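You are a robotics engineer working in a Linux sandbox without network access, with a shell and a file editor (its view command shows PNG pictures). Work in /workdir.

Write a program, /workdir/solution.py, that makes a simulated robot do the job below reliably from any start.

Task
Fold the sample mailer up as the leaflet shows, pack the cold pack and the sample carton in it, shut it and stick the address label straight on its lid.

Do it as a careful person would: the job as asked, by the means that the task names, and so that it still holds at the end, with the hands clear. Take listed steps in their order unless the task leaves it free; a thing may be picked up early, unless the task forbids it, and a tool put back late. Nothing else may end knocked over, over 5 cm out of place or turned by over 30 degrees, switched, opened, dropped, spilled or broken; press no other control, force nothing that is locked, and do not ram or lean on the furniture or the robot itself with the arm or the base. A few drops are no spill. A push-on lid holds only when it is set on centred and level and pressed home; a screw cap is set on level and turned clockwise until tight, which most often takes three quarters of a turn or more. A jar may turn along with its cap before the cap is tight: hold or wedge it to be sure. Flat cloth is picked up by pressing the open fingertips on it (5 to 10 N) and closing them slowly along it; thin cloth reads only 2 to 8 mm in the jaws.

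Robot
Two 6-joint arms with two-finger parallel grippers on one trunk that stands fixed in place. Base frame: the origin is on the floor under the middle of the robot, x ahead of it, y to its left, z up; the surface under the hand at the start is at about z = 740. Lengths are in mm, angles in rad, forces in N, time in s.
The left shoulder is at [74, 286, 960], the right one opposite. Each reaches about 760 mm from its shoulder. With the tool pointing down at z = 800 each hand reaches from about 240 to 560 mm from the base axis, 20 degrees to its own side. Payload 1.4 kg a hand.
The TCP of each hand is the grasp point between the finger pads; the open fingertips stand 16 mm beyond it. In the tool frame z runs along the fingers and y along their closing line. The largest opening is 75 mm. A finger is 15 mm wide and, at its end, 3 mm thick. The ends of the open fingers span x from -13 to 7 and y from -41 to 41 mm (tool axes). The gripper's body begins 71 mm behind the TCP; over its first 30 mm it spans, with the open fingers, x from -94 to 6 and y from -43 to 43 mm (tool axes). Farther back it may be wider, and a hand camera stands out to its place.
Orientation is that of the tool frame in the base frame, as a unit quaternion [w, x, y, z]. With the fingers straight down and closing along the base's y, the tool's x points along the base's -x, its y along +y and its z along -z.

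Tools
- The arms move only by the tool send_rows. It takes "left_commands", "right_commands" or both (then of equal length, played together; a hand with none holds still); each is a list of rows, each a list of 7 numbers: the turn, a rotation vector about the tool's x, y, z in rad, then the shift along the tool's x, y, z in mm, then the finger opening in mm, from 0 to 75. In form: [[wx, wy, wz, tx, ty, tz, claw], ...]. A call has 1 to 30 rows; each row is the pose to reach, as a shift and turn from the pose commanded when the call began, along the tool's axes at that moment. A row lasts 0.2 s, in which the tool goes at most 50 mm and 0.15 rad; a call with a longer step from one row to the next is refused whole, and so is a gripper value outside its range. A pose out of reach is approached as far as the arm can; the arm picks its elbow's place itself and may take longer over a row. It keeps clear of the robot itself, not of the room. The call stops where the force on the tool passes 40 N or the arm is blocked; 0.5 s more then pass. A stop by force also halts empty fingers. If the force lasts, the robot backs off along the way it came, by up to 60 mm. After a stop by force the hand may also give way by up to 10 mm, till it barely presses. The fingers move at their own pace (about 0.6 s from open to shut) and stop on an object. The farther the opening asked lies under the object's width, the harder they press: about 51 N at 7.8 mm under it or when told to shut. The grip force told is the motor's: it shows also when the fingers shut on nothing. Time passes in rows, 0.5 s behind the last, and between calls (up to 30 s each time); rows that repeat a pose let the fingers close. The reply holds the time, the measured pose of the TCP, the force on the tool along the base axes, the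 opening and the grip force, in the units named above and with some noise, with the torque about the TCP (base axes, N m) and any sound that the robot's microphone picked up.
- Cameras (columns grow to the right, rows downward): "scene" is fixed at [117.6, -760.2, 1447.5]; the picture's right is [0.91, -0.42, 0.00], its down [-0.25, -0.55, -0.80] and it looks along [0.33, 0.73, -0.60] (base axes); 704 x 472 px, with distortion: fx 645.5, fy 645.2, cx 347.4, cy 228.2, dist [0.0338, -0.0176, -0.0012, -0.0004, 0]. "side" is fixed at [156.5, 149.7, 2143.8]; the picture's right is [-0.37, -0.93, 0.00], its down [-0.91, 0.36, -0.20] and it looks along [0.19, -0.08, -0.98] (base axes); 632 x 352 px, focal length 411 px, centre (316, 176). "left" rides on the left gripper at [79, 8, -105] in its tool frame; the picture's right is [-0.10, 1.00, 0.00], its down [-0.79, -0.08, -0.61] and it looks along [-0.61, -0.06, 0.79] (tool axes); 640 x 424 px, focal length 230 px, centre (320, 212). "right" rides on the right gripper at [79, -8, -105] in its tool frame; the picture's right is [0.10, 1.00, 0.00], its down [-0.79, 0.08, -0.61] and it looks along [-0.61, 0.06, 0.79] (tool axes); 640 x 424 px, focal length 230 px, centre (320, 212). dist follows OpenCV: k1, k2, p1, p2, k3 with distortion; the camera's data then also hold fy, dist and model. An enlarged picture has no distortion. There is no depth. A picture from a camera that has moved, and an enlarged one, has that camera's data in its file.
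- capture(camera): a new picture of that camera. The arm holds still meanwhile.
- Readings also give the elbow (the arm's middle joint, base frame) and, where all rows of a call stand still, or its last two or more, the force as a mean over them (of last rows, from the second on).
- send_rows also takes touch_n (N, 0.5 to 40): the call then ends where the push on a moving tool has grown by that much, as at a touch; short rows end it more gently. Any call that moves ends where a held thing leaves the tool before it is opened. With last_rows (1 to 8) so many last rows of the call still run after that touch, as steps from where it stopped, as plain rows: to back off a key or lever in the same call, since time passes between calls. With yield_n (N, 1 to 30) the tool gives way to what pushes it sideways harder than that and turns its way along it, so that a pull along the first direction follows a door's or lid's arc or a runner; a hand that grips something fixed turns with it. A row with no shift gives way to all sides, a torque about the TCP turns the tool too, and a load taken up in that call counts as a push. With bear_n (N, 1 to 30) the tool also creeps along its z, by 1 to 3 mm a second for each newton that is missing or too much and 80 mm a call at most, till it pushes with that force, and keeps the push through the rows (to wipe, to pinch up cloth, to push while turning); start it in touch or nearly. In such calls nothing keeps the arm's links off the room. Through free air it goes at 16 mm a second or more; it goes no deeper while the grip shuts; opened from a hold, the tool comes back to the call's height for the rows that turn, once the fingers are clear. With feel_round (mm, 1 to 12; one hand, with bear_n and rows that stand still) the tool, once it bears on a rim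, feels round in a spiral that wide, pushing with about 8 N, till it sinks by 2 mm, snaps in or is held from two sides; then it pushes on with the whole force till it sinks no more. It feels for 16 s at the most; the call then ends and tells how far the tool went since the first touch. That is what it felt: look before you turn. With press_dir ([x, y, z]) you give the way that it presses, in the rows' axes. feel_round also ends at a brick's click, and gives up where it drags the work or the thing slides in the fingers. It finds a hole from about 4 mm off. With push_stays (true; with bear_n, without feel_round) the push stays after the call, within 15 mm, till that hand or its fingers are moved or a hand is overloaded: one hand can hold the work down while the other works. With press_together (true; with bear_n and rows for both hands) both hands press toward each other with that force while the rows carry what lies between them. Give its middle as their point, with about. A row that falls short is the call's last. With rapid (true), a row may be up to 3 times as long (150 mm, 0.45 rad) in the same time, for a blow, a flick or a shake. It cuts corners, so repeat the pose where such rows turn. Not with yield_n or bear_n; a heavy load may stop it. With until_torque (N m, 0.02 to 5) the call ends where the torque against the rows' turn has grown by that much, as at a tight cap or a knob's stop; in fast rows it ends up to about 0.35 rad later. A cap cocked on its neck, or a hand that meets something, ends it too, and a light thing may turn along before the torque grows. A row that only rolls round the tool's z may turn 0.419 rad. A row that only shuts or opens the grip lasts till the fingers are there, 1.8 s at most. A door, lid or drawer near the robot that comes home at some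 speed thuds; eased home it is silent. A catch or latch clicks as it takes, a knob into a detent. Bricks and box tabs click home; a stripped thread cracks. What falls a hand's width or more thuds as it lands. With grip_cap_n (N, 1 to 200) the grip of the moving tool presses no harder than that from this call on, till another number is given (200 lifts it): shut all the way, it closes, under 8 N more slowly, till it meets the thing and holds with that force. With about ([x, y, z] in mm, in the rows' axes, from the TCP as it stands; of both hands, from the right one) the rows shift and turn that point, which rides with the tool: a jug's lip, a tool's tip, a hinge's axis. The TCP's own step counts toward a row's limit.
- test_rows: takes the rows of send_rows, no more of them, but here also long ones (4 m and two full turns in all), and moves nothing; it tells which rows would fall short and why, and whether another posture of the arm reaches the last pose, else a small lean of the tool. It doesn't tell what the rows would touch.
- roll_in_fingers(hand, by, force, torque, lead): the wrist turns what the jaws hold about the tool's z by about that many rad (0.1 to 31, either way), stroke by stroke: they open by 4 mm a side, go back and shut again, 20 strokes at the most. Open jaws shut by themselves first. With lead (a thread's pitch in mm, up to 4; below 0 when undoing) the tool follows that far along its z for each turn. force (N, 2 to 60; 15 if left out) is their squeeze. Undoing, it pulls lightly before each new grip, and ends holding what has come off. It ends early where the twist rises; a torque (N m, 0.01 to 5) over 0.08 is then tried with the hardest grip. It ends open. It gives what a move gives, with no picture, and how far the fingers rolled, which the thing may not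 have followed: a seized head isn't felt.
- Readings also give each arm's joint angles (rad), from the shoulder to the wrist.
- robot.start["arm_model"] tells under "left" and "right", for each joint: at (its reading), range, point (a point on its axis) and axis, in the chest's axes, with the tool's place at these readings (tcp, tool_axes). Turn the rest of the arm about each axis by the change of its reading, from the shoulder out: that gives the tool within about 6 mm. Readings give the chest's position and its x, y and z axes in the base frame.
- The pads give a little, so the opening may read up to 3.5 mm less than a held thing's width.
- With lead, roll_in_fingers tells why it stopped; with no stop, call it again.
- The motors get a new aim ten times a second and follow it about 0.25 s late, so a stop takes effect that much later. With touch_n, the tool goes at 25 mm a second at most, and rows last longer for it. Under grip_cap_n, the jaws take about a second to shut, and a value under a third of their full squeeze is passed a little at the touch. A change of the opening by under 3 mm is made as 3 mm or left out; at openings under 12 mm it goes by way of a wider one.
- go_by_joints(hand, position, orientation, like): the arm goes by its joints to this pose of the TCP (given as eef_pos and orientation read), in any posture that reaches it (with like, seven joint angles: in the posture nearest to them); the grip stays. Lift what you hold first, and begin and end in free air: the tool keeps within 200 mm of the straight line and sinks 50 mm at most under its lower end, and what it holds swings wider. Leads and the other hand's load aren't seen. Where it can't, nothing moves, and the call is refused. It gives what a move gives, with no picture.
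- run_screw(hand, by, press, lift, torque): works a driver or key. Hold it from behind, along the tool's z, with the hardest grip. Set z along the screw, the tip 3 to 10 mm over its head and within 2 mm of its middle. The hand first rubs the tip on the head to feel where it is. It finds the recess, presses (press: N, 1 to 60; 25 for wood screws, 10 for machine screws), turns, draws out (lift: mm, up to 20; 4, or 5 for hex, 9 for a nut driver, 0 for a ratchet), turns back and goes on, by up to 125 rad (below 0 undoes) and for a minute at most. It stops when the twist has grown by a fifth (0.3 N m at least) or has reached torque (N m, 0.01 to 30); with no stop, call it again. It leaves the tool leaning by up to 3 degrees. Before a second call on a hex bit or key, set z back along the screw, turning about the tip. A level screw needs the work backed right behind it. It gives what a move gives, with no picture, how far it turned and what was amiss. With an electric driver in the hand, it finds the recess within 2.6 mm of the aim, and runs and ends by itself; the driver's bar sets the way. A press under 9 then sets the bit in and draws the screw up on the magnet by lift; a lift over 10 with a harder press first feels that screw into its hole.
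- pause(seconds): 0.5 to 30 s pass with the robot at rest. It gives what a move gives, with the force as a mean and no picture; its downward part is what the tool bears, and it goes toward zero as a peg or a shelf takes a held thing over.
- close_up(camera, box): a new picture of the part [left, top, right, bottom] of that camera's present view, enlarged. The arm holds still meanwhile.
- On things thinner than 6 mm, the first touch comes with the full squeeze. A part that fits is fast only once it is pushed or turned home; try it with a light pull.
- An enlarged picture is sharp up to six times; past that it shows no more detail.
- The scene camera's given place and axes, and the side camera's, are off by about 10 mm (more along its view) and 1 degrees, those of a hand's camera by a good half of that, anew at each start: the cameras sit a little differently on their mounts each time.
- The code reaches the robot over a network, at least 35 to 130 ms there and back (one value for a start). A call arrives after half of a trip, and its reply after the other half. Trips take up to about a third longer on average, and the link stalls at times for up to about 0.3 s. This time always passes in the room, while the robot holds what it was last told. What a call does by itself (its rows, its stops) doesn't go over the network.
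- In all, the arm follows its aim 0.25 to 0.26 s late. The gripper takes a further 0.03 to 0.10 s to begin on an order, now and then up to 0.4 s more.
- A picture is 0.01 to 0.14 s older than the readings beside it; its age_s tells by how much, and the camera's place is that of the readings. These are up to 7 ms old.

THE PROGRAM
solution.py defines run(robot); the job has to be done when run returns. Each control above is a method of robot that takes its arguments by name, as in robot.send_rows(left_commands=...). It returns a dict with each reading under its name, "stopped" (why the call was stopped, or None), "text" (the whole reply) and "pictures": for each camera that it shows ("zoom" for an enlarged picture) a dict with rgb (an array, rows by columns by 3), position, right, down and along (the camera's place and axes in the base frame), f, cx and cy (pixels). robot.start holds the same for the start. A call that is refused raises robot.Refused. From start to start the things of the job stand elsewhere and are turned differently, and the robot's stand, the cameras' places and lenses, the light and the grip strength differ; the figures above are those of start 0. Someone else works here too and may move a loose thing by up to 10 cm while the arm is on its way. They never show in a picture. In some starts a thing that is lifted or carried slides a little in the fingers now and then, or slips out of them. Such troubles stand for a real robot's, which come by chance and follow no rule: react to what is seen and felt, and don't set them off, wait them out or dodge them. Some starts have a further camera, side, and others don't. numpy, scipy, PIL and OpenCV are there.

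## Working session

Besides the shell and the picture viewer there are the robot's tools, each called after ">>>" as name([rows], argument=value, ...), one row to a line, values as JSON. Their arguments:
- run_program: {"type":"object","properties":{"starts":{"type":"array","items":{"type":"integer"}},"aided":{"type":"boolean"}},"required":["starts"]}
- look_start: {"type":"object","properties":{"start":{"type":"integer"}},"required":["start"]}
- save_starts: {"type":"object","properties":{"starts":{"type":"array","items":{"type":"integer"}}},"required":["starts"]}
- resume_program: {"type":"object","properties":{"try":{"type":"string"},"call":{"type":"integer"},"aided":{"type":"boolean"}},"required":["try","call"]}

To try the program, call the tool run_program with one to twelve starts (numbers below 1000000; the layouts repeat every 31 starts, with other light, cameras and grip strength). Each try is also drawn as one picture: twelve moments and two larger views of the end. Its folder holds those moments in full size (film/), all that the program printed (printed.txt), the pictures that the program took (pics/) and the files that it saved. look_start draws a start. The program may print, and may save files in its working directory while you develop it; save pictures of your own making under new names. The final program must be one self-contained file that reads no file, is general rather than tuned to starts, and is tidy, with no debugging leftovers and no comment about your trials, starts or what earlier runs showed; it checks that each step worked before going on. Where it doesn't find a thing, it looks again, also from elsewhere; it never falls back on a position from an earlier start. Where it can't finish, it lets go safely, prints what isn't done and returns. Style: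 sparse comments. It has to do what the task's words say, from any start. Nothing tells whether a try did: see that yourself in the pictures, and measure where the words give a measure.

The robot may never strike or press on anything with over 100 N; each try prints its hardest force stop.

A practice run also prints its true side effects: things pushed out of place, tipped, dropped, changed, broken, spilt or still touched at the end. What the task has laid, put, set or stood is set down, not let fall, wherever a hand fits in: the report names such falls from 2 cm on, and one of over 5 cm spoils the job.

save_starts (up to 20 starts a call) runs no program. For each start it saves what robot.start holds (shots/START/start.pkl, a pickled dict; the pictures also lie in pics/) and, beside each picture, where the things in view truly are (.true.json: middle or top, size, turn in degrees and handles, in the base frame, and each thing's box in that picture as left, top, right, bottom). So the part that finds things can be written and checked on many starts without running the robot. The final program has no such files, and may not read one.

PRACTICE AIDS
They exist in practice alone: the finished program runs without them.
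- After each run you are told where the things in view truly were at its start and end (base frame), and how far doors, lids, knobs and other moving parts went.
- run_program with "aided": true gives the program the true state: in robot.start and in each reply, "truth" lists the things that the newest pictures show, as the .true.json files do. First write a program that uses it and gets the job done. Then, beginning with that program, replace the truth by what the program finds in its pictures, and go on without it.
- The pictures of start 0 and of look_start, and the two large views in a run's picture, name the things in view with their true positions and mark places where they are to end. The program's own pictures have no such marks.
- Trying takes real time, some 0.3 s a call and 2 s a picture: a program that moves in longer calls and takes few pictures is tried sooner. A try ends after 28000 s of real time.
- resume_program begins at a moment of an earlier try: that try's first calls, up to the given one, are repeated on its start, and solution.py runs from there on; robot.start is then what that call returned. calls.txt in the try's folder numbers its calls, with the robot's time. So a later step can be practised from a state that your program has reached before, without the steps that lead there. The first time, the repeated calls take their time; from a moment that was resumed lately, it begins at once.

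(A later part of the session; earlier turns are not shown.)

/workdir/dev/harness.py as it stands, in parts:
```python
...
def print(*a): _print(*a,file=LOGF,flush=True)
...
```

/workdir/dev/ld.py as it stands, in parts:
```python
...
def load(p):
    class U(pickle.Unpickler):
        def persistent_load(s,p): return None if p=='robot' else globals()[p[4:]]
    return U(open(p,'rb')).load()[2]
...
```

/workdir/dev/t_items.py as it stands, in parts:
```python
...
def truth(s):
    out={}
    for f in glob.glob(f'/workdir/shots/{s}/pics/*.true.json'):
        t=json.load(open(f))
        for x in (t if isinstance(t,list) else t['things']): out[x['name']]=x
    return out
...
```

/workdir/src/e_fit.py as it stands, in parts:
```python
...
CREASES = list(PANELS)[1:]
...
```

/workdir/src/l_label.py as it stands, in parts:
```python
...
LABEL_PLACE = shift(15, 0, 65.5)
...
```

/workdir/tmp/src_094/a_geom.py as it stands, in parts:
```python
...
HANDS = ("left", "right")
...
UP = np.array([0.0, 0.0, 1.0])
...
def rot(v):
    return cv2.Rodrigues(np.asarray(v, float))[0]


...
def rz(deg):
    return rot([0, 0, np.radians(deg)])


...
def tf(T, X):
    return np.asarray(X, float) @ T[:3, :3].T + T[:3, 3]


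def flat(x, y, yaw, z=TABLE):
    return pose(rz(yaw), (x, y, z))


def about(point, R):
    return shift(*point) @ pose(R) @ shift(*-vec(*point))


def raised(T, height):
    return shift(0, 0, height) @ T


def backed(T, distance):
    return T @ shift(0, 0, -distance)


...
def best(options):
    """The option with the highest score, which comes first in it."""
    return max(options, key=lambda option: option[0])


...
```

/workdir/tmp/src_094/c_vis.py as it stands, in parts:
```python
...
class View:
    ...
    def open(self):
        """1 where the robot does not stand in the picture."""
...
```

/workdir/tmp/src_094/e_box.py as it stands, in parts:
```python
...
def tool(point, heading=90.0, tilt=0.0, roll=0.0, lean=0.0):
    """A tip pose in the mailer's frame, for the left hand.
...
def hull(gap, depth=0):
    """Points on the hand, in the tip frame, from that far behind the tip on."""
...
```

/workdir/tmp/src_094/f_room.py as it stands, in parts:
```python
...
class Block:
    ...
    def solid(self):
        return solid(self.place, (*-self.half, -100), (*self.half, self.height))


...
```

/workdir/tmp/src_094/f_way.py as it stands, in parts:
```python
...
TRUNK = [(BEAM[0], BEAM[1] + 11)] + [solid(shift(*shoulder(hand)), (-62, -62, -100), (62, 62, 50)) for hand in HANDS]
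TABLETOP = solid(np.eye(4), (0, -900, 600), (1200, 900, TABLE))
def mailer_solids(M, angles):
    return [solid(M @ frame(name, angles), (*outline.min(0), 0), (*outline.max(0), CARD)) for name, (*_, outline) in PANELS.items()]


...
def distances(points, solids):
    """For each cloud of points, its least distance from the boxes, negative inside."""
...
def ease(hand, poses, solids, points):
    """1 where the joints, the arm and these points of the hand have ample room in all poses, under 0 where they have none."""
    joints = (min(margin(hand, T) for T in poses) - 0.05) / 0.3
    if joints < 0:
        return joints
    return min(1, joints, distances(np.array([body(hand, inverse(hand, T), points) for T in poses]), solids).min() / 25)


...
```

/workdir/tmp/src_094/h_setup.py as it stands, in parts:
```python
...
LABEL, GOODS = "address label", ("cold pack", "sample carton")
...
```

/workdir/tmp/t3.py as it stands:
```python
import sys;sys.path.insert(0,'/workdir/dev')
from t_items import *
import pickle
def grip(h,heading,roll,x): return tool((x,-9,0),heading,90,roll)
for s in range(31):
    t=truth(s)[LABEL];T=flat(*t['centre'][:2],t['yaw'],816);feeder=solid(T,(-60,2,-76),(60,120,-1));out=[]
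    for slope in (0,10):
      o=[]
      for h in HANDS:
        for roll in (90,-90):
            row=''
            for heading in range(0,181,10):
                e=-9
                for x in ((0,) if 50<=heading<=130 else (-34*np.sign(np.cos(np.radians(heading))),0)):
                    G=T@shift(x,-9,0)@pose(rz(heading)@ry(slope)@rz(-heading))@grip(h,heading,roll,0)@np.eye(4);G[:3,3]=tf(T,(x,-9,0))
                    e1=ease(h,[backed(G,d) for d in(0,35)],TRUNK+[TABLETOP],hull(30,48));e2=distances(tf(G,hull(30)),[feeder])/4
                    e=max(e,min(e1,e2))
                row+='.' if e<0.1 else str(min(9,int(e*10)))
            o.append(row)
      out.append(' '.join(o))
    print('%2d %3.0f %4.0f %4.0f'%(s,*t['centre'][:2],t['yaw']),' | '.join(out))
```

View /workdir/runs/092_start5/film.png

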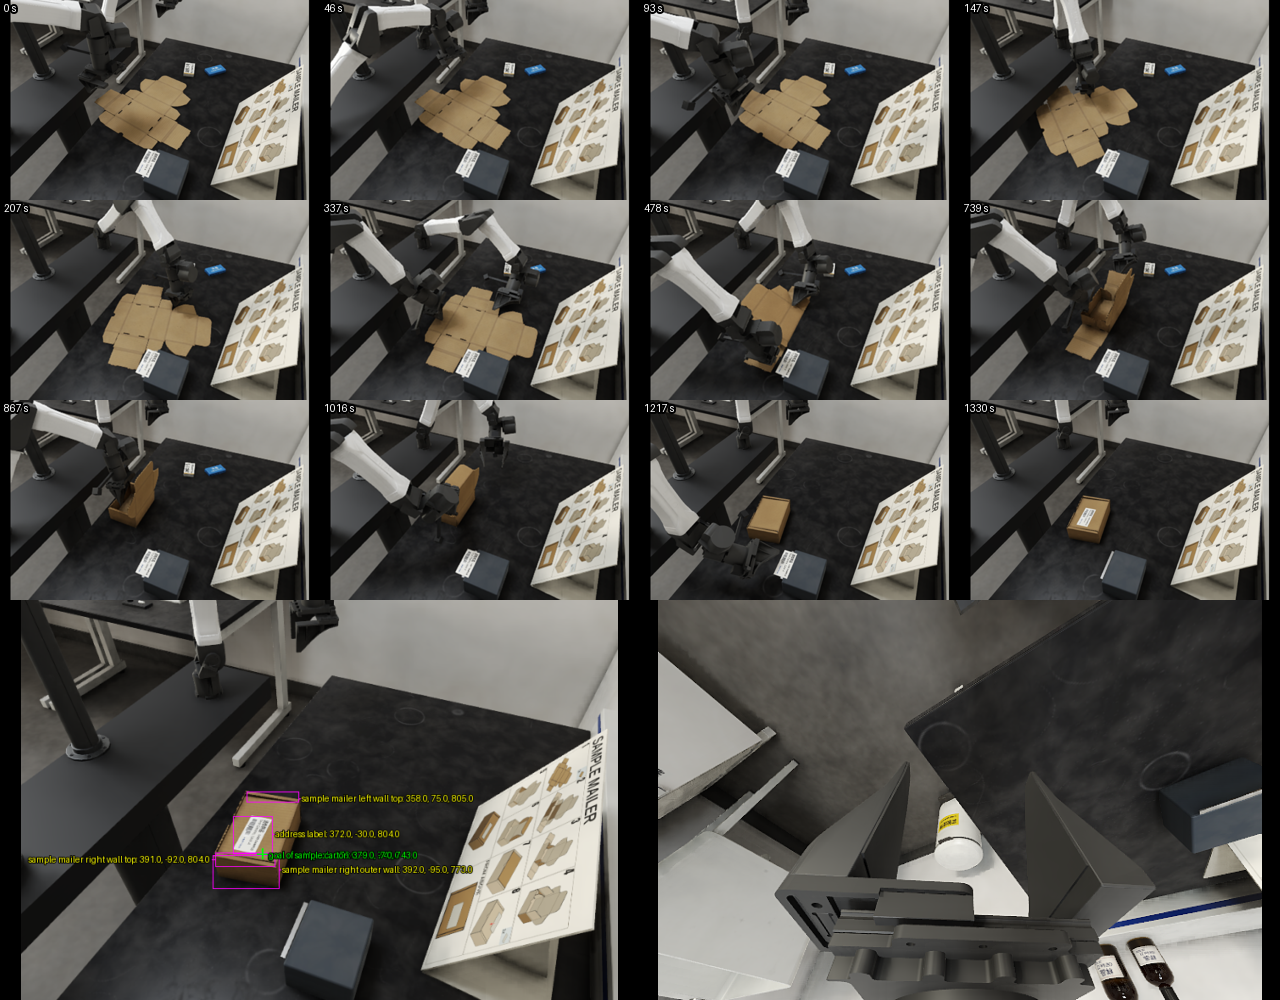

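```bash
cd /workdir && python - <<'E'
import cv2,pickle,numpy as np,sys
sys.path.insert(0,'dev')
V=pickle.load(open('runs/092_start5/look602.pkl','rb')) if 0 else None
E
ls dev tmp | head -150; cat dev/lk.py dev/t_fit.py | head -60; grep -n -i "label" src/c_vis.py src/e_fit.py
```

```text
dev:
beam.py
bot0.py
build.py
cal16.pkl
calfit.py
calfit2.py
chk.py
common.py
dry.py
e1.py
e10.py
e11.py
e12.py
e13.py
e14.py
e15.py
e16.py
e17.py
e18.py
e19.py
e2.py
e20.py
e21.py
e22.py
e23.py
e24.py
e25.py
e26.py
e27.py
e28.py
e29.py
e3.py
e30.py
e31.py
e32.py
e33.py
e34.py
e35.py
e36.py
e37.py
e38.py
e39.py
e4.py
e40.py
e41.py
e5.py
e6.py
e7.py
e8.py
e9.py
ed.py
fr.py
harness.py
harness_old.py
kin.py
kin0.py
lay.py
ld.py
lg.sh
lib0.py
lk.py
mont.py
opt.py
outline.py
pc.py
pinch.py
rect.py
rooms.py
t_choose.py
t_find.py
t_fit.py
t_foot.py
t_fr.py
t_items.py
t_lab.py
t_lay.py
t_limit.py
t_map.py
t_over.py
t_pose.py
t_push.py
t_rect.py
t_sight.py
t_sites.py
t_tab.py
t_things.py
t_way.py
tri.py
vis0.py
x1.py
x2.py

tmp:
a.png
a.py
a.txt
b.png
b.txt
c1.py
c1.txt
cloud.pkl
e.py
e1.py
e2.py
e3.py
edit1.py
foot.png
h1.py
h2.py
la.txt
lb.txt
m.png
m1.png
m2.png
o.py
rooms.pkl
s1.py
s2.py
sc
sc0.png
sc1.png
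sites.pkl
src_086
src_088
src_092
src_093
src_094
t.py
t1.py
t2.py
t3.py
x_peel.py
import sys,pickle,cv2,numpy as np
# lk.py scale look.pkl[:names] ... -> tmp/m.png
ims=[];sc=float(sys.argv[1])
for a in sys.argv[2:]:
    p,_,names=a.partition(':')
    for v in pickle.load(open(p,'rb'))[0]:
        if not names or v['name'][:2] in names.split(','):
            im=cv2.imdecode(v['rgb'],1)[:,:,::-1];im=cv2.resize((255*(im/255)**.75).astype(np.uint8),(int(640*sc),int(424*sc)),interpolation=cv2.INTER_AREA)
            cv2.putText(im,p[-7:-4]+v['name'],(3,14),0,.5,(0,255,255),1);ims.append(im)
n=min(len(ims),int(1400/(640*sc)));ims+=[0*ims[0]]*(-len(ims)%n)
cv2.imwrite('/workdir/tmp/m.png',np.vstack([np.hstack(ims[i:i+n]) for i in range(0,len(ims),n)]))
import sys,pickle,glob,time;sys.path.insert(0,'/workdir/dev')
from opt import *
def short(c): return {'front':'FW','back':'BW','lid':'LID','tuck':'TK'}.get(c) or ''.join(w[0].upper() for w in c.split())
def get(f):
    V,M0,A0,loose,far,TM,TA,st,M,A,share=pickle.load(open(f,'rb'));views=[]
    for d in V:
        v=View.__new__(View);v.__dict__=dict(d,rgb=cv2.imdecode(d['rgb'],1));views.append(v)
        if int(f.split('/')[-2][:3])<86: v.rgb=np.clip(v.rgb*grey_gains(cv2.imread(f.rsplit('/',1)[0]+f'/pics/000_{v.name}.png')[:,:,::-1])+.5,0,255).astype(np.uint8)
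    return views,M0,A0,loose,far,TM,TA,st
def draw(views,M,A,out,TM=None,TA=None):
    ims=[]
    for v in views:
        im=(255*(v.rgb[:,:,::-1]/255.)**.7).astype(np.uint8).copy();p=Outlines(v);X,N,panel,outer=p.expect(frames_of(M,A))
        if len(X):
            off,clear=p.find(X,N,outer,2)
            for u,o,c in zip(v.project(X),outer,clear): cv2.circle(im,tuple(np.round(u).astype(int).tolist()),2,((0,255,0) if o else (255,255,0)) if c>.2 else ((0,0,255) if o else (255,0,255)),-1)
        ims.append(cv2.resize(im,(560,372),interpolation=cv2.INTER_AREA))
    ims+=[0*ims[0]]*(len(ims)%2);cv2.imwrite(out,np.vstack([np.hstack(ims[i:i+2]) for i in range(0,len(ims),2)]))
def one(f,noside=False,show=False):
    views,M0,A0,loose,far,TM,TA,st=get(f)
    if noside: views=[v for v in views if v.name!='side']
    M,A,share=fit_mailer(views,M0,A0,loose,far);D=inv(TM)@M if TM is not None else np.eye(4)
    bad={c:A[c]-TA[c] for c in TA if abs(A[c]-TA[c])>(4 if c in loose or c in('front','back','lid') else 12)}
    if show: draw(views,M,A,'/workdir/tmp/m.png')
    return share,bool(bad) or np.linalg.norm(D[:2,3])>3 or abs(yaw_of(D))>1.5,'%s %s%s %.2f (%.1f %.1f %.1f) '%(f[5:8]+'/'+f[-7:-4],st.split('<')[0],' noside'*noside,share,*D[:2,3],yaw_of(D))+' '.join(f'{short(c)}{TA[c]:.0f}{d:+.0f}(from{A0[c]:.0f})' for c,d in bad.items())
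if __name__=='__main__':
    a=sys.argv[1:];F=[x for x in a if x.endswith('.pkl')]
    if 'show' in a: print(one(F[0],'noside' in a,True)[2]);sys.exit()
    from multiprocessing import Pool
    cv2.setNumThreads(1)
    with Pool(2) as p: R=p.starmap(one,[(f,n) for f in F for n in((False,True) if 'both' in a else ('noside' in a,))])
    for s,bad,t in R:
        if bad or s<.55 or 'all' in a: print(t)
    print(len(R),'looks, bad',sum(r[1] for r in R),'share min %.2f median %.2f'%(min(r[0] for r in R),np.median([r[0] for r in R])))
src/c_vis.py:197:        _, labels, stats, _ = cv2.connectedComponentsWithStats((red < (bright + np.percentile(red, 3)) / 2).astype(np.uint8))
src/c_vis.py:202:        if not 6 < np.sum(labels[top + 9] == reaching[0]) < 32:
src/c_vis.py:204:        column = np.nonzero(labels[top + 6] == reaching[0])[0].mean()
src/c_vis.py:211:THINGS = {"cold pack": ("blue", 100, 54, 9), "sample carton": ("white", 96, 52, 9.5), "address label": ("white", 90, 44, 76)}
```

```bash
cd /workdir && python dev/lk.py 1.0 runs/092_start5/look602.pkl runs/092_start5/look694.pkl; sed -n 205,269p src/c_vis.py; cat src/d_cal.py
```

```text
        found.append(((column + 0.5) / 6 - 0.5 + u - 22, top / 6 - 0.5 + v - 24))
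    return np.array(found)



# Each loose thing: its colour, its length and width, and the height of its middle over the table.
THINGS = {"cold pack": ("blue", 100, 54, 9), "sample carton": ("white", 96, 52, 9.5), "address label": ("white", 90, 44, 76)}


def corners_of(name):
    _, length, width, height = THINGS[name]
    return np.array([(*p, z) for p in rectangle(-length / 2, length / 2, -width / 2, width / 2) for z in (-1, 1)]) * (1, 1, height % 76)


def bounds(points):
    """The smallest rectangle round points: its pose, with x along it, and its sides."""
    middle, sides, angle = cv2.minAreaRect(np.float32(points))
    return flat(*middle, wrap(angle + 90 * (sides[1] > sides[0]), 180), 0), np.sort(sides)[::-1]


def sighting(view, name, near=None):
    """The pose of the patch with the thing's colour and size: in the plane of near, else on its side of the table."""
    colour, _, _, height = THINGS[name]
    plane = shift(0, 0, TABLE + height) if near is None else near
    region = (-90, 90, -70, 70) if near is not None else (150, 820, -620, -20) if height > 50 else (150, 820, -60, 760)
    grid, eye = table_grid(*region, 1, 0), tf(inv(plane), view.pose[:3, 3])
    pixels, disc = view.project(tf(plane, grid)), cv2.getStructuringElement(cv2.MORPH_ELLIPSE, (13, 13))
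    for level in (0.52, 0.7):
        mask = (sample(view.mask(colour, level), pixels) > 0.5).astype(np.uint8)
        mask = cv2.morphologyEx(cv2.morphologyEx(mask, cv2.MORPH_CLOSE, disc), cv2.MORPH_OPEN, disc)
        for contour in cv2.findContours(mask, cv2.RETR_EXTERNAL, cv2.CHAIN_APPROX_SIMPLE)[0]:
            seen, sides = bounds(contour[:, 0] + grid[0, 0, :2])
            T = seen
            for _ in range(3):
                X = tf(T, corners_of(name))
                drawn = tf(inv(seen), eye + (X - eye) * eye[2] / (eye[2] - X[:, 2:]))[:, :2]
                top, whole = [np.array([P.min(0), P.max(0)]) for P in (drawn[1::2], drawn)]
                least, most = np.ptp(top, axis=0), np.ptp(whole, axis=0)
                lit = np.clip((sides - least) / (most - least + 0.1), 0, 1)
                T = T @ shift(*-(top + lit * (whole - top)).mean(0), 0)
            slack = 4 + 1.5 * np.linalg.norm(T[:3, 3] - eye) / view.focal[0]
            if max(*(least * (0.95, 1) - sides), *(sides - most)) < slack and cv2.contourArea(cv2.convexHull(contour)) > 0.8 * sides.prod():
                return plane @ T
    return None


def find_straight_edge(views, images, region, length, turn):
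    """How clearly, and where, the images rise along the base's x over a straight stretch of the table's plane."""
    grid = table_grid(*region, 4, TABLE)
    total, count = 0, 0
    for view, image in zip(views, images):
        near, far = view.project(grid - (7, 0, 0)), view.project(grid + (7, 0, 0))
        shown = view.open() * (1 - cv2.dilate(view.mask("card"), np.ones((3, 3))))
        weight = (sample(shown, near) * sample(shown, far) > 0.99) * (tf(inv(view.pose), grid)[..., 2] > 50)
        total, count = total + weight * np.clip(sample(image, far) - sample(image, near), -1, 1), count + weight
    return match(total / (count + 0.5), grid, rectangle(-4, 4, -length / 2, length / 2), np.arange(-turn, turn + 1, 1.5))


def find_leaflet(views):
    return find_straight_edge(views, [v.mask("white") for v in views], (570, 900, -500, 600), 400, 21)


def find_table_edge(views):
    darkness = [-4 * np.log(cv2.GaussianBlur(v.rgb.mean(-1, dtype=np.float32), (0, 0), 1) + 5) for v in views]
    return find_straight_edge(views, darkness, (130, 350, -450, 550), 900, 6)


# ---------------------------------------------------------------- calibration

def aimed(point, yaw=0.0, pitch=0.0, lean=0.0):
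    """A tip pose: fingers down, leant outward by pitch and leftward by lean, then turned by yaw."""
    return pose(rz(yaw) @ ry(-pitch) @ rx(lean) @ DOWN, point)


def park(hand):
    return aimed((230, 470 * SIDE[hand], 940), 35 * SIDE[hand])


ARM_SPREAD = [0.012] * 3 + [0.025] * 3 + [0.008] * 3 + [4] * 3 + [0.005] * 3 + [4] * 3
CAMERA_SPREAD = [0.015] * 3 + [15] * 3


class Survey:
    """Calibrates the arms and all cameras on the flat blank, wherever it has lain."""

    def __init__(self, rig):
        self.rig, self.places, self.sights = rig, [], []
        self.spread = np.concatenate([ARM_SPREAD] * 2 + [CAMERA_SPREAD] * len(rig.mounts))
        self.unknowns = np.zeros(len(self.spread))

    def moved(self, M):
        self.places.append(vec(M[0, 3], M[1, 3], yaw_of(M)))

    def blank(self):
        return flat(*self.places[-1])

    def add(self, view):
        found = view and find_blank(view, self.blank())
        if found:
            spread = 0.3 * np.linalg.inv(found[1]) + np.diag([0.0012 ** 2] * 3 + [0.4 ** 2] * 3)
            ends = find_finger_ends(view, self.rig.arms[view.name].mount) if view.name in HANDS else None
            view.rgb = None
            self.sights.append((view, len(self.places) - 1, found[0], np.linalg.cholesky(np.linalg.inv(spread)).T, ends))

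    def add_fixed(self):
        for name in self.rig.mounts:
            self.add(self.rig.zoom(name, tf(self.blank(), np.c_[1.25 * OUTLINE - (0, 15), 0 * OUTLINE[:, 0]])))

    def apply(self, x):
        self.unknowns, self.places = x[:len(self.spread)], list(x[len(self.spread):].reshape(-1, 3))
        for (hand, arm), u in zip(self.rig.arms.items(), x[:36].reshape(2, 18)):
            arm.offsets, arm.mount = u[:6], camera_mount(hand) @ twist(u[6:12])
            arm.base = shift(*shoulder(hand)) @ twist(u[12:]) @ shift(*-shoulder(hand))
        for name, u in zip(self.rig.mounts, self.unknowns[36:].reshape(-1, 6)):
            told = self.rig.lenses[name].told
            self.rig.mounts[name] = told @ twist(u) @ inv(told)

    def solve(self):
        """Fits all that is unknown. Where the pictures do not agree, those of the last place are dropped."""
        bent = [FLEX * gravity(v.name, v.q) - LASH * v.sense if v.name in HANDS else None for v, *_ in self.sights]

        def misses(x):
            self.apply(x)
            out = [self.unknowns / self.spread]
            for (view, place, CM, weight, ends), give in zip(self.sights, bent):
                arm = self.rig.arms.get(view.name)
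                if arm:
                    camera = arm.base @ forward(view.name, view.q + arm.offsets + give) @ arm.mount
                else:
                    camera = self.rig.mounts[view.name] @ view.told
                E = inv(camera @ CM) @ flat(*self.places[place])
                out.append(weight @ np.r_[cv2.Rodrigues(E[:3, :3])[0].ravel(), E[:3, 3]])
                if ends is not None:
                    out.append((view.pixels(tf(inv(arm.mount), finger_ends(view.gap))) - ends).ravel() / 0.6)
            return np.concatenate(out)

        x = start = np.concatenate([self.unknowns] + self.places)
        nudges = 1e-3 * np.r_[self.spread, np.ones(3 * len(self.places))]
        for tolerance in (100, 30, 10, 5, 3, 3, 3):
            r = misses(x)
            J = np.stack([(misses(x + nudge) - r) for nudge in np.diag(nudges)], 1)
            w = np.where(np.arange(len(r)) < len(self.spread), 1, 1 / np.sqrt(1 + (r / tolerance) ** 2))
            x = x - nudges * np.linalg.lstsq(J * w[:, None], r * w, rcond=None)[0]
        misfit = np.mean(np.minimum(abs(misses(x)), 10))
        agreed = misfit < 2 and all(sum(view.name == hand for view, *_ in self.sights) >= 4 for hand in HANDS)
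        self.apply(x if agreed else start)
        if not agreed:
            self.sights = [sight for sight in self.sights if sight[1] < len(self.places) - 1]
            self.places.pop()
        for arm in self.rig.arms.values():
            arm.goal = arm.true(arm.aim)
        return agreed

    def tour(self, hand, count, solids):
        """Takes pictures of the blank from postures that differ as much as they can."""
        rig, rng = self.rig, np.random.default_rng(len(self.sights))
        centre = tf(self.blank(), (0, 50, 0))
        poses = []
        for _ in range(1500):
            point = centre + vec(rng.uniform(-170, 70), rng.uniform(-150, 150), rng.uniform(70, 150))
            T = aimed(point, rng.uniform(-90, 90) - 35 * SIDE[hand], rng.uniform(-15, 50), rng.uniform(-35, 35))
            C = T @ camera_mount(hand)
            gaze = unit(C[:3, 2] - 0.25 * C[:3, 1])
            hit = C[:3, 3] + gaze * (TABLE - C[2, 3]) / gaze[2]
            if gaze[2] < -0.65 and np.linalg.norm(hit - centre) < 90 and margin(hand, T) > 0.2:
                if distances(tf(T, hull(60)), solids) > 40:
                    poses.append(T)
        seen = [view.q for view, *_ in self.sights if view.name == hand] or [rig.arms[hand].q]
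        for _ in range(min(count, len(poses))):
            T = max(poses, key=lambda T: min(np.linalg.norm(inverse(hand, T) - q) for q in seen))
            way = plan_way(hand, rig.arms[hand].goal, T, solids, 60)
            rig.follow(hand, [to(P, 0, claw=60) for P in way] + [to(hold=1)], free=True)
            seen.append(rig.arms[hand].q)
            self.add(rig.look(hand))
```

View /workdir/tmp/m.png

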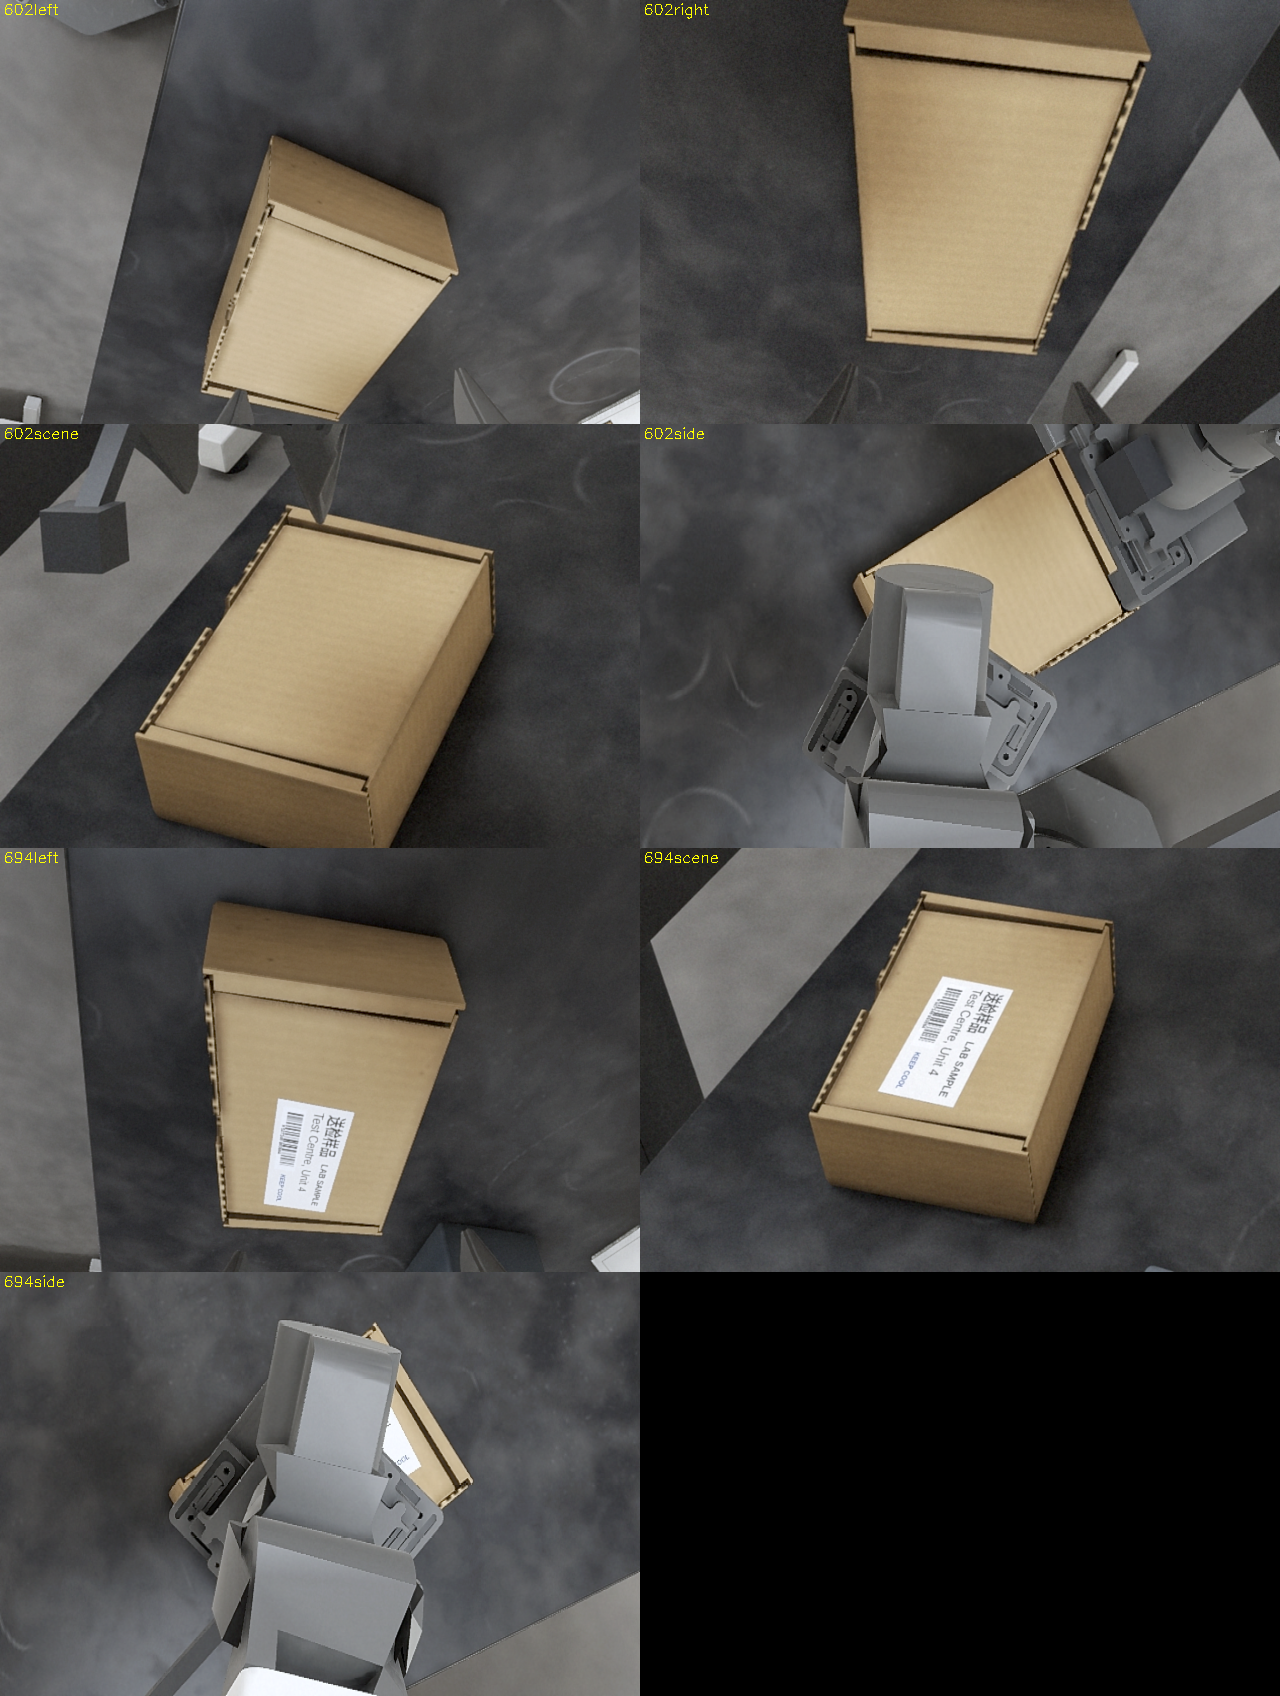

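```bash
cd /workdir && ls *.png *.jpg 2>/dev/null; ls runs/001* runs/002* runs/003* 2>/dev/null | head -60; ls runs/001*/pics | head -30
```

```text
runs/003_start0:
calls.txt
film.png
leaf_a.png
pics
printed.txt
solution.pyls: cannot access 'runs/001*/pics': No such file or directory
```

View /workdir/runs/003_start0/leaf_a.png

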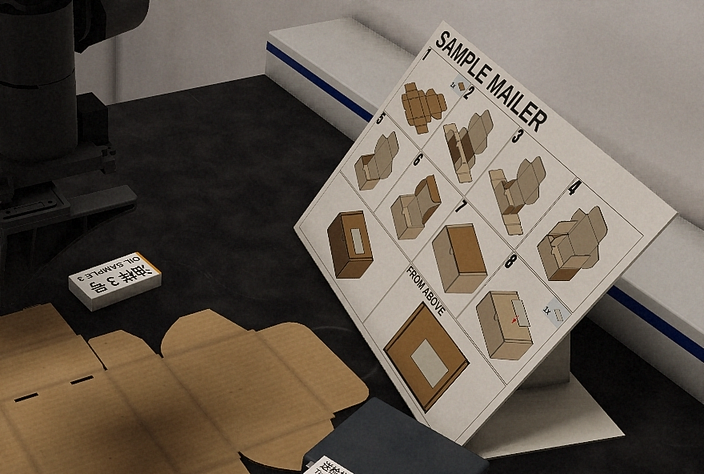

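```bash
cd /workdir && cat dev/t_items.py | head -20; cat dev/opt.py | head; cat > tmp/t4.py <<'E'
import sys;sys.path.insert(0,'/workdir/dev')
from t_items import *
import pickle
def grip(heading,roll):
    c=np.cos(np.radians(heading))
    return tool((0 if abs(c)<.65 else -45*np.sign(c)+17*c,-10,0),heading,90,roll)
A=dict.fromkeys(CREASES,90.)
def tilted(edge,slope,z=0):
    # edge: direction of the edge that touches
    d=rz(edge)[:,0];half=22 if edge==90 else 45
    return raised(LABEL_PLACE,z)@about(half*d,rot(np.radians(slope)*np.cross(UP,d)))
def lay(h,roll,heading,M):
    G=grip(heading,roll);o=[(-9,0,0)]
    ms=mailer_solids(np.eye(4),A)
    for edge in (90,0,180):
        if abs(edge-heading)>75 or (edge!=90 and 50<=heading<=130): continue
        for slope in ((22,28,34,40) if edge==90 else (14,18,22,26)):
            P=tilted(edge,slope)@G
            fin=distances(tf(raised(P,-6),hull(12,24)),ms)
            if fin<1: continue
            o.append((min(ease(h,[M@raised(P,z) for z in(25,-6)],TRUNK+[TABLETOP],hull(12,48)),(distances(tf(raised(P,-6),hull(12,80)),ms))/10),edge,slope))
    return best(o)
for h in HANDS:
  for roll in (90,-90):
    print(h,roll,'  heading 0..180')
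    for x in (350,390,430):
      for y in (80,0,-80):
        out=[]
        for yaw in (-120,-105,-90,-75,-60):
            M=flat(x,y,yaw);r=''
            for heading in range(0,181,15):
                e,edge,s=lay(h,roll,heading,M);r+='.' if e<.1 else str(min(9,int(e*10))) if edge==90 else 'abcdefghij'[min(9,int(e*10))]
            out.append(r)
        print('%3d %3d'%(x,y),' | '.join(out))
E
time python tmp/t4.py; time python tmp/t3.py
```

```text
import sys;sys.path.insert(0,'/workdir/dev')
from opt import *
import json
def truth(s):
    out={}
    for f in glob.glob(f'/workdir/shots/{s}/pics/*.true.json'):
        t=json.load(open(f))
        for x in (t if isinstance(t,list) else t['things']): out[x['name']]=x
    return out
if __name__=='__main__':
  room=Room()
  for s in range(31):
    t=truth(s);L=f'{s:2d} M'+str(t['sample mailer']['centre'][:2])+' %4.0f'%t['sample mailer']['yaw']
    for n in('cold pack','sample carton'):
        if n not in t: L+=' | ?';continue
        c=vec(*t[n]['centre']);y=t[n]['yaw'];d=c[:2]-shoulder('left')[:2];off=wrap(y-np.degrees(np.arctan2(d[1],d[0])),180)
        best=max((min(room.ease('left',[tool((*c[:2],742+z),y+f,tl) for z in(0,90)],75),1)-abs(tl-20)/1000,tl) for f in(0,180) for tl in(20,30,40))
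        L+=f" | {c[:2]} {t[n]['size']} r{np.linalg.norm(d):.0f} off{off:4.0f} {best[0]:5.2f} t{best[1]}"
    if 'address label' in t: L+=f" | {t['address label']['centre']} {t['address label']['yaw']}"
    print(L.replace('.0','').replace('. ',' ').replace('.]',']'))
import glob,itertools,numpy as np
exec(''.join(open(f).read() for f in sorted(glob.glob('/workdir/src/?_*.py'))))
np.set_printoptions(precision=1,suppress=True,linewidth=200)
BALL=np.vstack([np.eye(3),-np.eye(3),[(a,b,c) for a in(-1,1) for b in(-1,1) for c in(-1,1)]]);BALL=BALL/np.linalg.norm(BALL,axis=1)[:,None]
PLACES=((380,0),(405,0),(380,80),(405,80))
def cloud(h,q,claw,depth=45):
    H=hull(claw);pts=links(h,q)[1]
    return np.vstack([tf(forward(h,q),H[H[:,2]<-depth])]+[p+38*BALL for p in(pts[3],pts[4],.7*pts[3]+.3*pts[2])])
def poly_dist(Q,poly):
    A=poly;B=np.roll(poly,-1,0);d=B-A;t=np.clip(((Q[:,None]-A)*d).sum(-1)/(d*d).sum(-1),0,1)
left 90   heading 0..180
350  80 cjj97865..... | jjj9753...... | jjd53........ | jd........... | d............
350   0 jjj97972..... | jjj974....... | jjd3......... | jd........... | d............
350 -80 jjj9773...... | jjj63........ | jjd1......... | jd........... | d............
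390  80 .jj979994.... | jjj97961..... | jjj962....... | jjg2......... | jhc..........
390   0 djj97996..... | jjj9773...... | jjj43........ | jjic......... | jjic.........
390 -80 ejj97973..... | jjjj54....... | jjji1........ | jjje......... | jjic.........
430  80 .jj979998.... | jjj97994..... | jjj9752...... | jjj22........ | jjgb.........
430   0 .jj979993.... | jjj9786...... | jjjh41....... | jjjf......... | jjjh.........
430 -80 .jj97995..... | jjjj654...... | jjjj2........ | jjjj......... | jjjj.........
left -90   heading 0..180
350  80 ...46321..... | ..645563..... | ..1157756.... | ....5799..... | ....5995.....
350   0 ..698322..... | .56955631.... | .c2757771.... | dd..5896..... | e...599......
350 -80 .5698322..... | .5695564..... | ce465783..... | hc2.588...... | e...69.......
390  80 ...399941.d.. | ..69999788... | .46699999.... | .b.59999..... | fd.89995.....
390   0 ..699993..f.. | .56999968e... | .c6999993.... | eg399997..... | jf35999......
390 -80 .5699993..... | .56999962.... | de699993..... | hh59997...... | jf3499.......
430  80 ...2999997jc. | ..69999999b.. | .56999999.... | .c499999..... | fh199994.....
430   0 ..39999997j.. | .56999999h... | .56999992.... | dgh99994..... | jj69997......
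430 -80 .46999999f... | .56999994.... | b5699994..... | hii9998...... | jj6999.......
right 90   heading 0..180
350  80 .......56.... | ......985...h | .....787573d. | ....14678997. | .....2699994.
350   0 ......755.... | .....9985..bd | ....6677551.. | .....3678896. | .....169992..
350 -80 .....8755.... | ....49975.... | ....55674.15. | .....266454.. | .....1656....
390  80 .......98.1bi | ......99993fg | .....999999db | ....79999999. | ....68999992.
390   0 ......998.1dh | .....99999.fd | ....7999996.. | ...f79999995. | ..i.799999...
390 -80 .....99992..c | ....599992... | ...b79998467. | ..f97999894.. | .gi.79999....
430  80 .......9995gj | ......99999ig | .....9999995. | ....79999999. | ...j7999999..
430   0 ......99994gh | .....999994fc | ....79999995. | ...h79999994. | ..j9799998...
430 -80 .....99998.ed | ....6999972.. | ...f79999996. | ..j97999993.. | .jj979999....
right -90   heading 0..180
350  80 ............. | ............j | .........2djj | .......258jjj | ......6999jjj
350   0 ............. | ............j | ........15djj | ......1599jjj | .....49999jjg
350 -80 ............. | ............j | .......1246jj | ......5479jjj | ....366999jj.
390  80 ..........fhj | .........djjj | ........2gjjj | ......157jjjj | .....59999jjb
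390   0 ..........fhj | ..........gjj | .......136jjj | ......4899jjj | ....389999jj.
390 -80 ...........fj | ..........fjj | .......479jjj | .....48999jjj | ....899999jj.
430  80 .........fjjj | .........jjjj | ........3jjjj | ......5689jjj | ....279999jj.
430   0 .........eijj | .........djjj | .......367jjj | .....17999jjj | ....699999jj.
430 -80 ..........ejj | ........14jjj | ......3699jjj | .....69999jje | ....999999jf.
 0 537 -322  -70 ....2.............. 663................ ................... ................... | ...26.............. 885................ ...24......2....... ..........7952.....
 1 543 -312 -119 ................... ................... ................... ................... | ........1.......... ....211............ .....23793......3.. ...............2...
 2 457 -328  -52 ................... 3.................. ................... ................... | ...2............... 5.................. ................... .........632.......
 3 432 -361 -118 ......452.......... ..3895............. ................... ................... | ....13687.......... ..69974............ .....335........... ...............2...
 4 655 -391  -56 ................... ................... ..........4........ 1......1595........ | ................... ................... ...2644585......... 37644589997........
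 5 537 -177  -89 ....2334796........ 964335894.......... .....2............. ................... | ...2699984......... 599999997.......... ....25981.....2.... ......2......362...
 6 641 -278  -96 ................... ................... ....265........11.. ....3........22.... | ................... ................... ....59997411265.... .....17421259962...
 7 425 -259  -57 ................... ................... ................... ................... | ................... ................... ................... ..........2332.....
 8 413 -388  -55 ................... ................... ................... ................... | ................... ................... ................... ........232........
 9 582 -142 -130 ......8964446994... ...4986444698...... .........151....... ................... | .....2999999972.... ....2799999991..... .........49994....3 ..........16.......
10 486 -392 -127 ................... ................... ................... ................... | ................... ................... .....2375.......... ...............2...
11 531 -207  -60 ....2693........... 56895.............. ................... ................... | ...2684............ 99999.............. ...26.............. ...1......4963.....
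12 513 -202 -122 ....2674334664..... .18964335754....... ................... ................... | ....699999984...... ...599999998....... .......3487........ ...................
13 547 -182 -103 ....264457993...... 5986445795......... ................... ................... | ...269999961....... .379999998......... .....34894......3.. ........1.....22...
14 482 -318  -96 ....2675........... 799991............. ................... ................... | ...269972.......... 799994............. ...2372............ .............562...
15 417 -281  -84 ....2.............. 542................ ................... ................... | ...25.............. 992................ ...23.............. .............432...
16 485 -301  -54 ....1.............. 73................. ................... ................... | ...23.............. 95................. ................... .........6633......
17 546 -391  -74 ................... ................... ................... ................... | ................... ................... ...22.............. ..3......49843.....
18 495 -149 -103 ....1.....1........ 54......1..1....... ................... ................... | ...26866852........ .38976731135....... ......348.......... ...............2...
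19 387 -309 -122 ....2655........... 399752............. ................... ................... | ...26995........... .27991............. ......332.......... ...................
20 302 -342  -54 ................... ................... ................... ................... | ................... ................... ................... ...................
21 447 -219 -126 ....263............ .2952.............. ................... ................... | ...2699986......... ...69994........... ........341........ ...................
22 528 -309 -102 ....2.21........... ..589.............. ................... ................... | ....42441.......... .38992............. ....3594......1.... .............262...
23 414 -316  -91 ....21............. 987................ ................... ................... | ...262............. 999................ ...23.............. ..............32...
24 475 -290 -114 ....269994......... .6999993........... ................... ................... | ...26999993........ .37999972.......... .....3364.......... ...............2...
25 428 -335  -73 ................... 93................. ................... ................... | ...21.............. 97................. ...2............... ...........323.....
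26 448 -380  -95 ....2.............. .4652.............. ................... ................... | ...26.............. 26874.............. ...26.............. ............1432...
27 557 -226 -106 ....2699998........ .59999993.......... ......2............ ................... | ...269999972....... .37999995.......... .....34993.....12.. .......2......42...
28 406 -326  -90 ....2.............. 994................ ................... ................... | ...26.............. 996................ ...23.............. .............332...
29 561 -289 -113 ........1.......... ....41............. ......2............ ................... | .......331......... ...2632............ .....35993.....11.. .......2......42...
30 487 -287 -110 ....269995......... .8999994........... ................... ................... | ...26999995........ .58999982.......... .....3482.......... ..............12...
real	0m14.573s
user	0m14.679s
sys	0m0.048s

real	0m2.162s
user	0m2.307s
sys	0m0.041s
```

```bash
cd /workdir && cat > tmp/t5.py <<'E'
import sys;sys.path.insert(0,'/workdir/dev')
from t_items import *
FEED=[solid(np.eye(4),(-60,2,-76),(60,120,-1)),solid(np.eye(4),(-51,-2,-4),(51,6,-1))]
def fine(gap):
    return np.array([(x, s*(gap/2+th), -d) for d in range(0,88,3) for s in(-1,1) for th in(0,3+.2*d) for x in np.linspace(7,-13-.75*max(0,d-25),4)],float)
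H=np.vstack([hull(24),fine(24),fine(0)])
def holds(heading,roll,slope):
    c=np.cos(np.radians(heading));o=[]
    for x,y in ([(0,-10)] if abs(c)<.77 else [])+[(-45*np.sign(c)+15*c,y) for y in(-10,-13,-16,-19) if abs(c)>.1]:
        G=tool((x,y,0),heading,90-slope,roll)
        d=distances(tf(G,H[tf(G,H)[:,2]<0]),FEED)
        o.append((min(d,4.)+y/100-abs(x)/1000,x,y,G))
    return best(o)
if __name__=='__main__':
  HS=range(-20,181,10)
  for roll in(90,-90): print(roll,[(h,)+tuple(np.round(holds(h,roll,10)[:3]).astype(int).tolist()) for h in HS])
  for s in range(31):
    t=truth(s)[LABEL];T=flat(*t['centre'][:2],t['yaw'],816);out=[]
    for slope in (5,10,15):
      o=[]
      for h in HANDS:
        for roll in (90,-90):
            row=''
            for heading in (range(-20,101,10) if h=='left' else range(30,121,10) if roll==90 else range(70,161,10)):
                d,x,y,G=holds(heading,roll,slope);G=T@G
                e=min(ease(h,[backed(G,d) for d in(0,30)],TRUNK+[TABLETOP],hull(30,48)),1 if d>2.5 else 0)
                row+='.' if e<0.1 else str(min(9,int(e*10)))
            o.append(row)
      out.append(' '.join(o))
    print('%2d %3.0f %4.0f %4.0f'%(s,*t['centre'][:2],t['yaw']),' | '.join(out))
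E
time python tmp/t5.py
```

```text
90 [(-20, -5, -31, -19), (-10, -1, -30, -19), (0, 4, -30, -19), (10, 4, -30, -19), (20, 4, -31, -19), (30, 4, -32, -19), (40, 4, -34, -16), (50, 4, -35, -16), (60, 4, -38, -13), (70, 4, 0, -10), (80, 4, 0, -10), (90, 4, 0, -10), (100, 4, 0, -10), (110, 4, 0, -10), (120, 4, 0, -10), (130, 4, 35, -13), (140, 4, 34, -13), (150, 4, 32, -13), (160, 4, 31, -13), (170, 4, 30, -13), (180, 4, 30, -13)]
-90 [(-20, 2, -31, -19), (-10, 4, -30, -19), (0, 4, -30, -13), (10, 4, -30, -13), (20, 4, -31, -13), (30, 4, -32, -13), (40, 4, -34, -13), (50, 4, -35, -13), (60, 4, 0, -10), (70, 4, 0, -10), (80, 4, 0, -10), (90, 4, 0, -10), (100, 4, 0, -10), (110, 4, 0, -10), (120, 4, 38, -13), (130, 4, 35, -16), (140, 4, 34, -16), (150, 4, 32, -19), (160, 4, 31, -19), (170, 4, 30, -19), (180, 4, 30, -19)]
 0 537 -322  -70 ...36874..... .5764........ 2........1 ....71.... | ...37985..... .6775........ 93......3. ...7942... | ...37985..... .6774........ 993....3.. .179965...
 1 543 -312 -119 .........31.. ......35..... ....43.... .........6 | ..........1.. ......361.... ...3793... ........78 | ..........1.. ......361.... ...69994.. .2.....799
 2 457 -328  -52 ..992........ .71.......... .......... .......... | ..992........ .81.......... .......... ..732..... | ..9931....... .82.......... .......... .7965.....
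 3 432 -361 -118 ......29996.. ....69994.... ....1..... ........1. | ......39987.. ....79995.... ..335..... ........43 | ......399871. ....58994.... ..6693.... .......775
 4 655 -391  -56 ............. ............. 1....376.. 7996...... | ............. ............. 7411685... 9997...... | ............. ............. 9977961... 9999......
 5 537 -177  -89 ..79986445995 .6996556996.. ..164..... .......45. | ..8999999984. ..589999997.. .34881.... ......5963 | ..799999995.. ..169999997.. .569982... 5....59986
 6 641 -278  -96 ............. ............. .16992.... .....4994. | ............. ............. .489984213 521259996. | ............. ............. .299999779 887899998.
 7 425 -259  -57 ..53......... ............. .......... .......... | ..93......... ............. .......... ...243.... | ..94......... ............. .......... ..19653...
 8 413 -388  -55 ..8.......... ............. .......... .......... | ..91......... ............. .......... .232...... | ..92......... ............. .......... 28656.....
 9 582 -142 -130 ........89998 ......7999899 ......3883 ...5...... | .......199999 ......1699999 ......4999 ...16..... | ........99999 .......289999 ......7999 ....33..15
10 486 -392 -127 ............. ............. ....4..... .........3 | ............. ............. ...375.... ........65 | ............. ............. ..65995... ........97
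11 531 -207  -60 ..97678984... .7779998..... 5......... ....83.... | ..9999974.... .9999999..... 87........ ...4952... | ..999985..... .9999999..... 994....11. ..49975...
12 513 -202 -122 .....29998889 ....599878999 .....26... .......... | .....39999999 .....48999999 ....3487.. ..1....... | .....29999999 ......5899999 ....56997. ...2.....6
13 547 -182 -103 ....899976999 ..2899769998. ....53.... ........17 | ....999999996 ...279999998. ...3894... .1.....298 | ....899999973 ....47999998. ...699951. .32...3999
14 482 -318  -96 ....6999992.. .4999999..... ..3....... .......2.. | ....6999972.. .2799999..... 3357...... ......843. | ....6999972.. ..379999..... 65792..... .....79756
15 417 -281  -84 ..99752...... .975......... .......... .......... | ..99992...... .899......... 321....... ......321. | ..99993...... .699......... 655....... .....8657.
16 485 -301  -54 ..9994....... .994......... .......... ...4...... | ..9995....... .994......... .......... ..663..... | ..99963...... .9951........ 2......... .59864....
17 546 -391  -74 ............. ............. .......... ...35..... | ............. ............. 81........ ..4983.... | ............. ............. 992...13.. .59996....
18 495 -149 -103 ..399951..352 ..1862..34223 ....14.... .......... | ..59999757863 ...2785485224 ...3491... ........19 | ..39999999961 ....389996449 ...5796... ..1....199
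19 387 -309 -122 ....499987... ...79986..... .......... .......... | ....499996... ...16996..... ...333.... .......... | ....499996... ....3796..... ...654.... ..........
20 302 -342  -54 ............. ............. .......... .......... | ............. ............. .......... .......... | ............. ............. .......... ..........
21 447 -219 -126 ....29997544. ....597444... ......2... .......... | ....29999997. .....48994... ....134... .......... | .....99999981 ......5995... ....6578.. ..........
22 528 -309 -102 ......5999... ...28999..... ..17...... .......42. | ......69941.. ...38999..... .3484..... ......5942 | ......69941.. ...38999..... .56994.... .....59975
23 414 -316  -91 ..99998...... .9998........ .......... .......... | ..999991..... .7998........ 334....... ......333. | ..999992..... .3798........ 6561...... .....9656.
24 475 -290 -114 .....59999994 ..189999972.. ....3..... .........2 | .....69999994 ...27999983.. ...364.... ........24 | .....69999973 ....3799994.. ..55893... .......397
25 428 -335  -73 ..9994....... .993......... .......... ....2..... | ..9994....... .993......... 1......... ....332... | ..9995....... .993......... 73........ ...4856...
26 448 -380  -95 .....58983... ..25774...... .2........ .......... | .....5898.... ..26875...... 345....... .....732.. | .....5898.... ..26874...... 5794...... .....9654.
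27 557 -226 -106 .....49999999 ...89999995.. ...162.... ........26 | .....59999997 ...27999995.. ...4993... 2......497 | .....59999974 ....3799995.. ...69994.. .41...4999
28 406 -326  -90 ..99997...... .9994........ .......... .......... | ..99997...... .7994........ 332....... ......33.. | ..99998...... .4895........ 657....... .....7556.
29 561 -289 -113 ........4731. .....3781.... ...172.... ........26 | ........5331. .....3792.... ...4993... 2......497 | ........5331. .....3792.... ..169994.. .41...4999
30 487 -287 -110 .....79999995 ..399999971.. ....5..... .........1 | .....89999996 ...48999992.. ..3382.... ........84 | .....79999962 ....5899992.. ..56991... .......896
real	0m3.621s
user	0m3.799s
sys	0m0.020s
```

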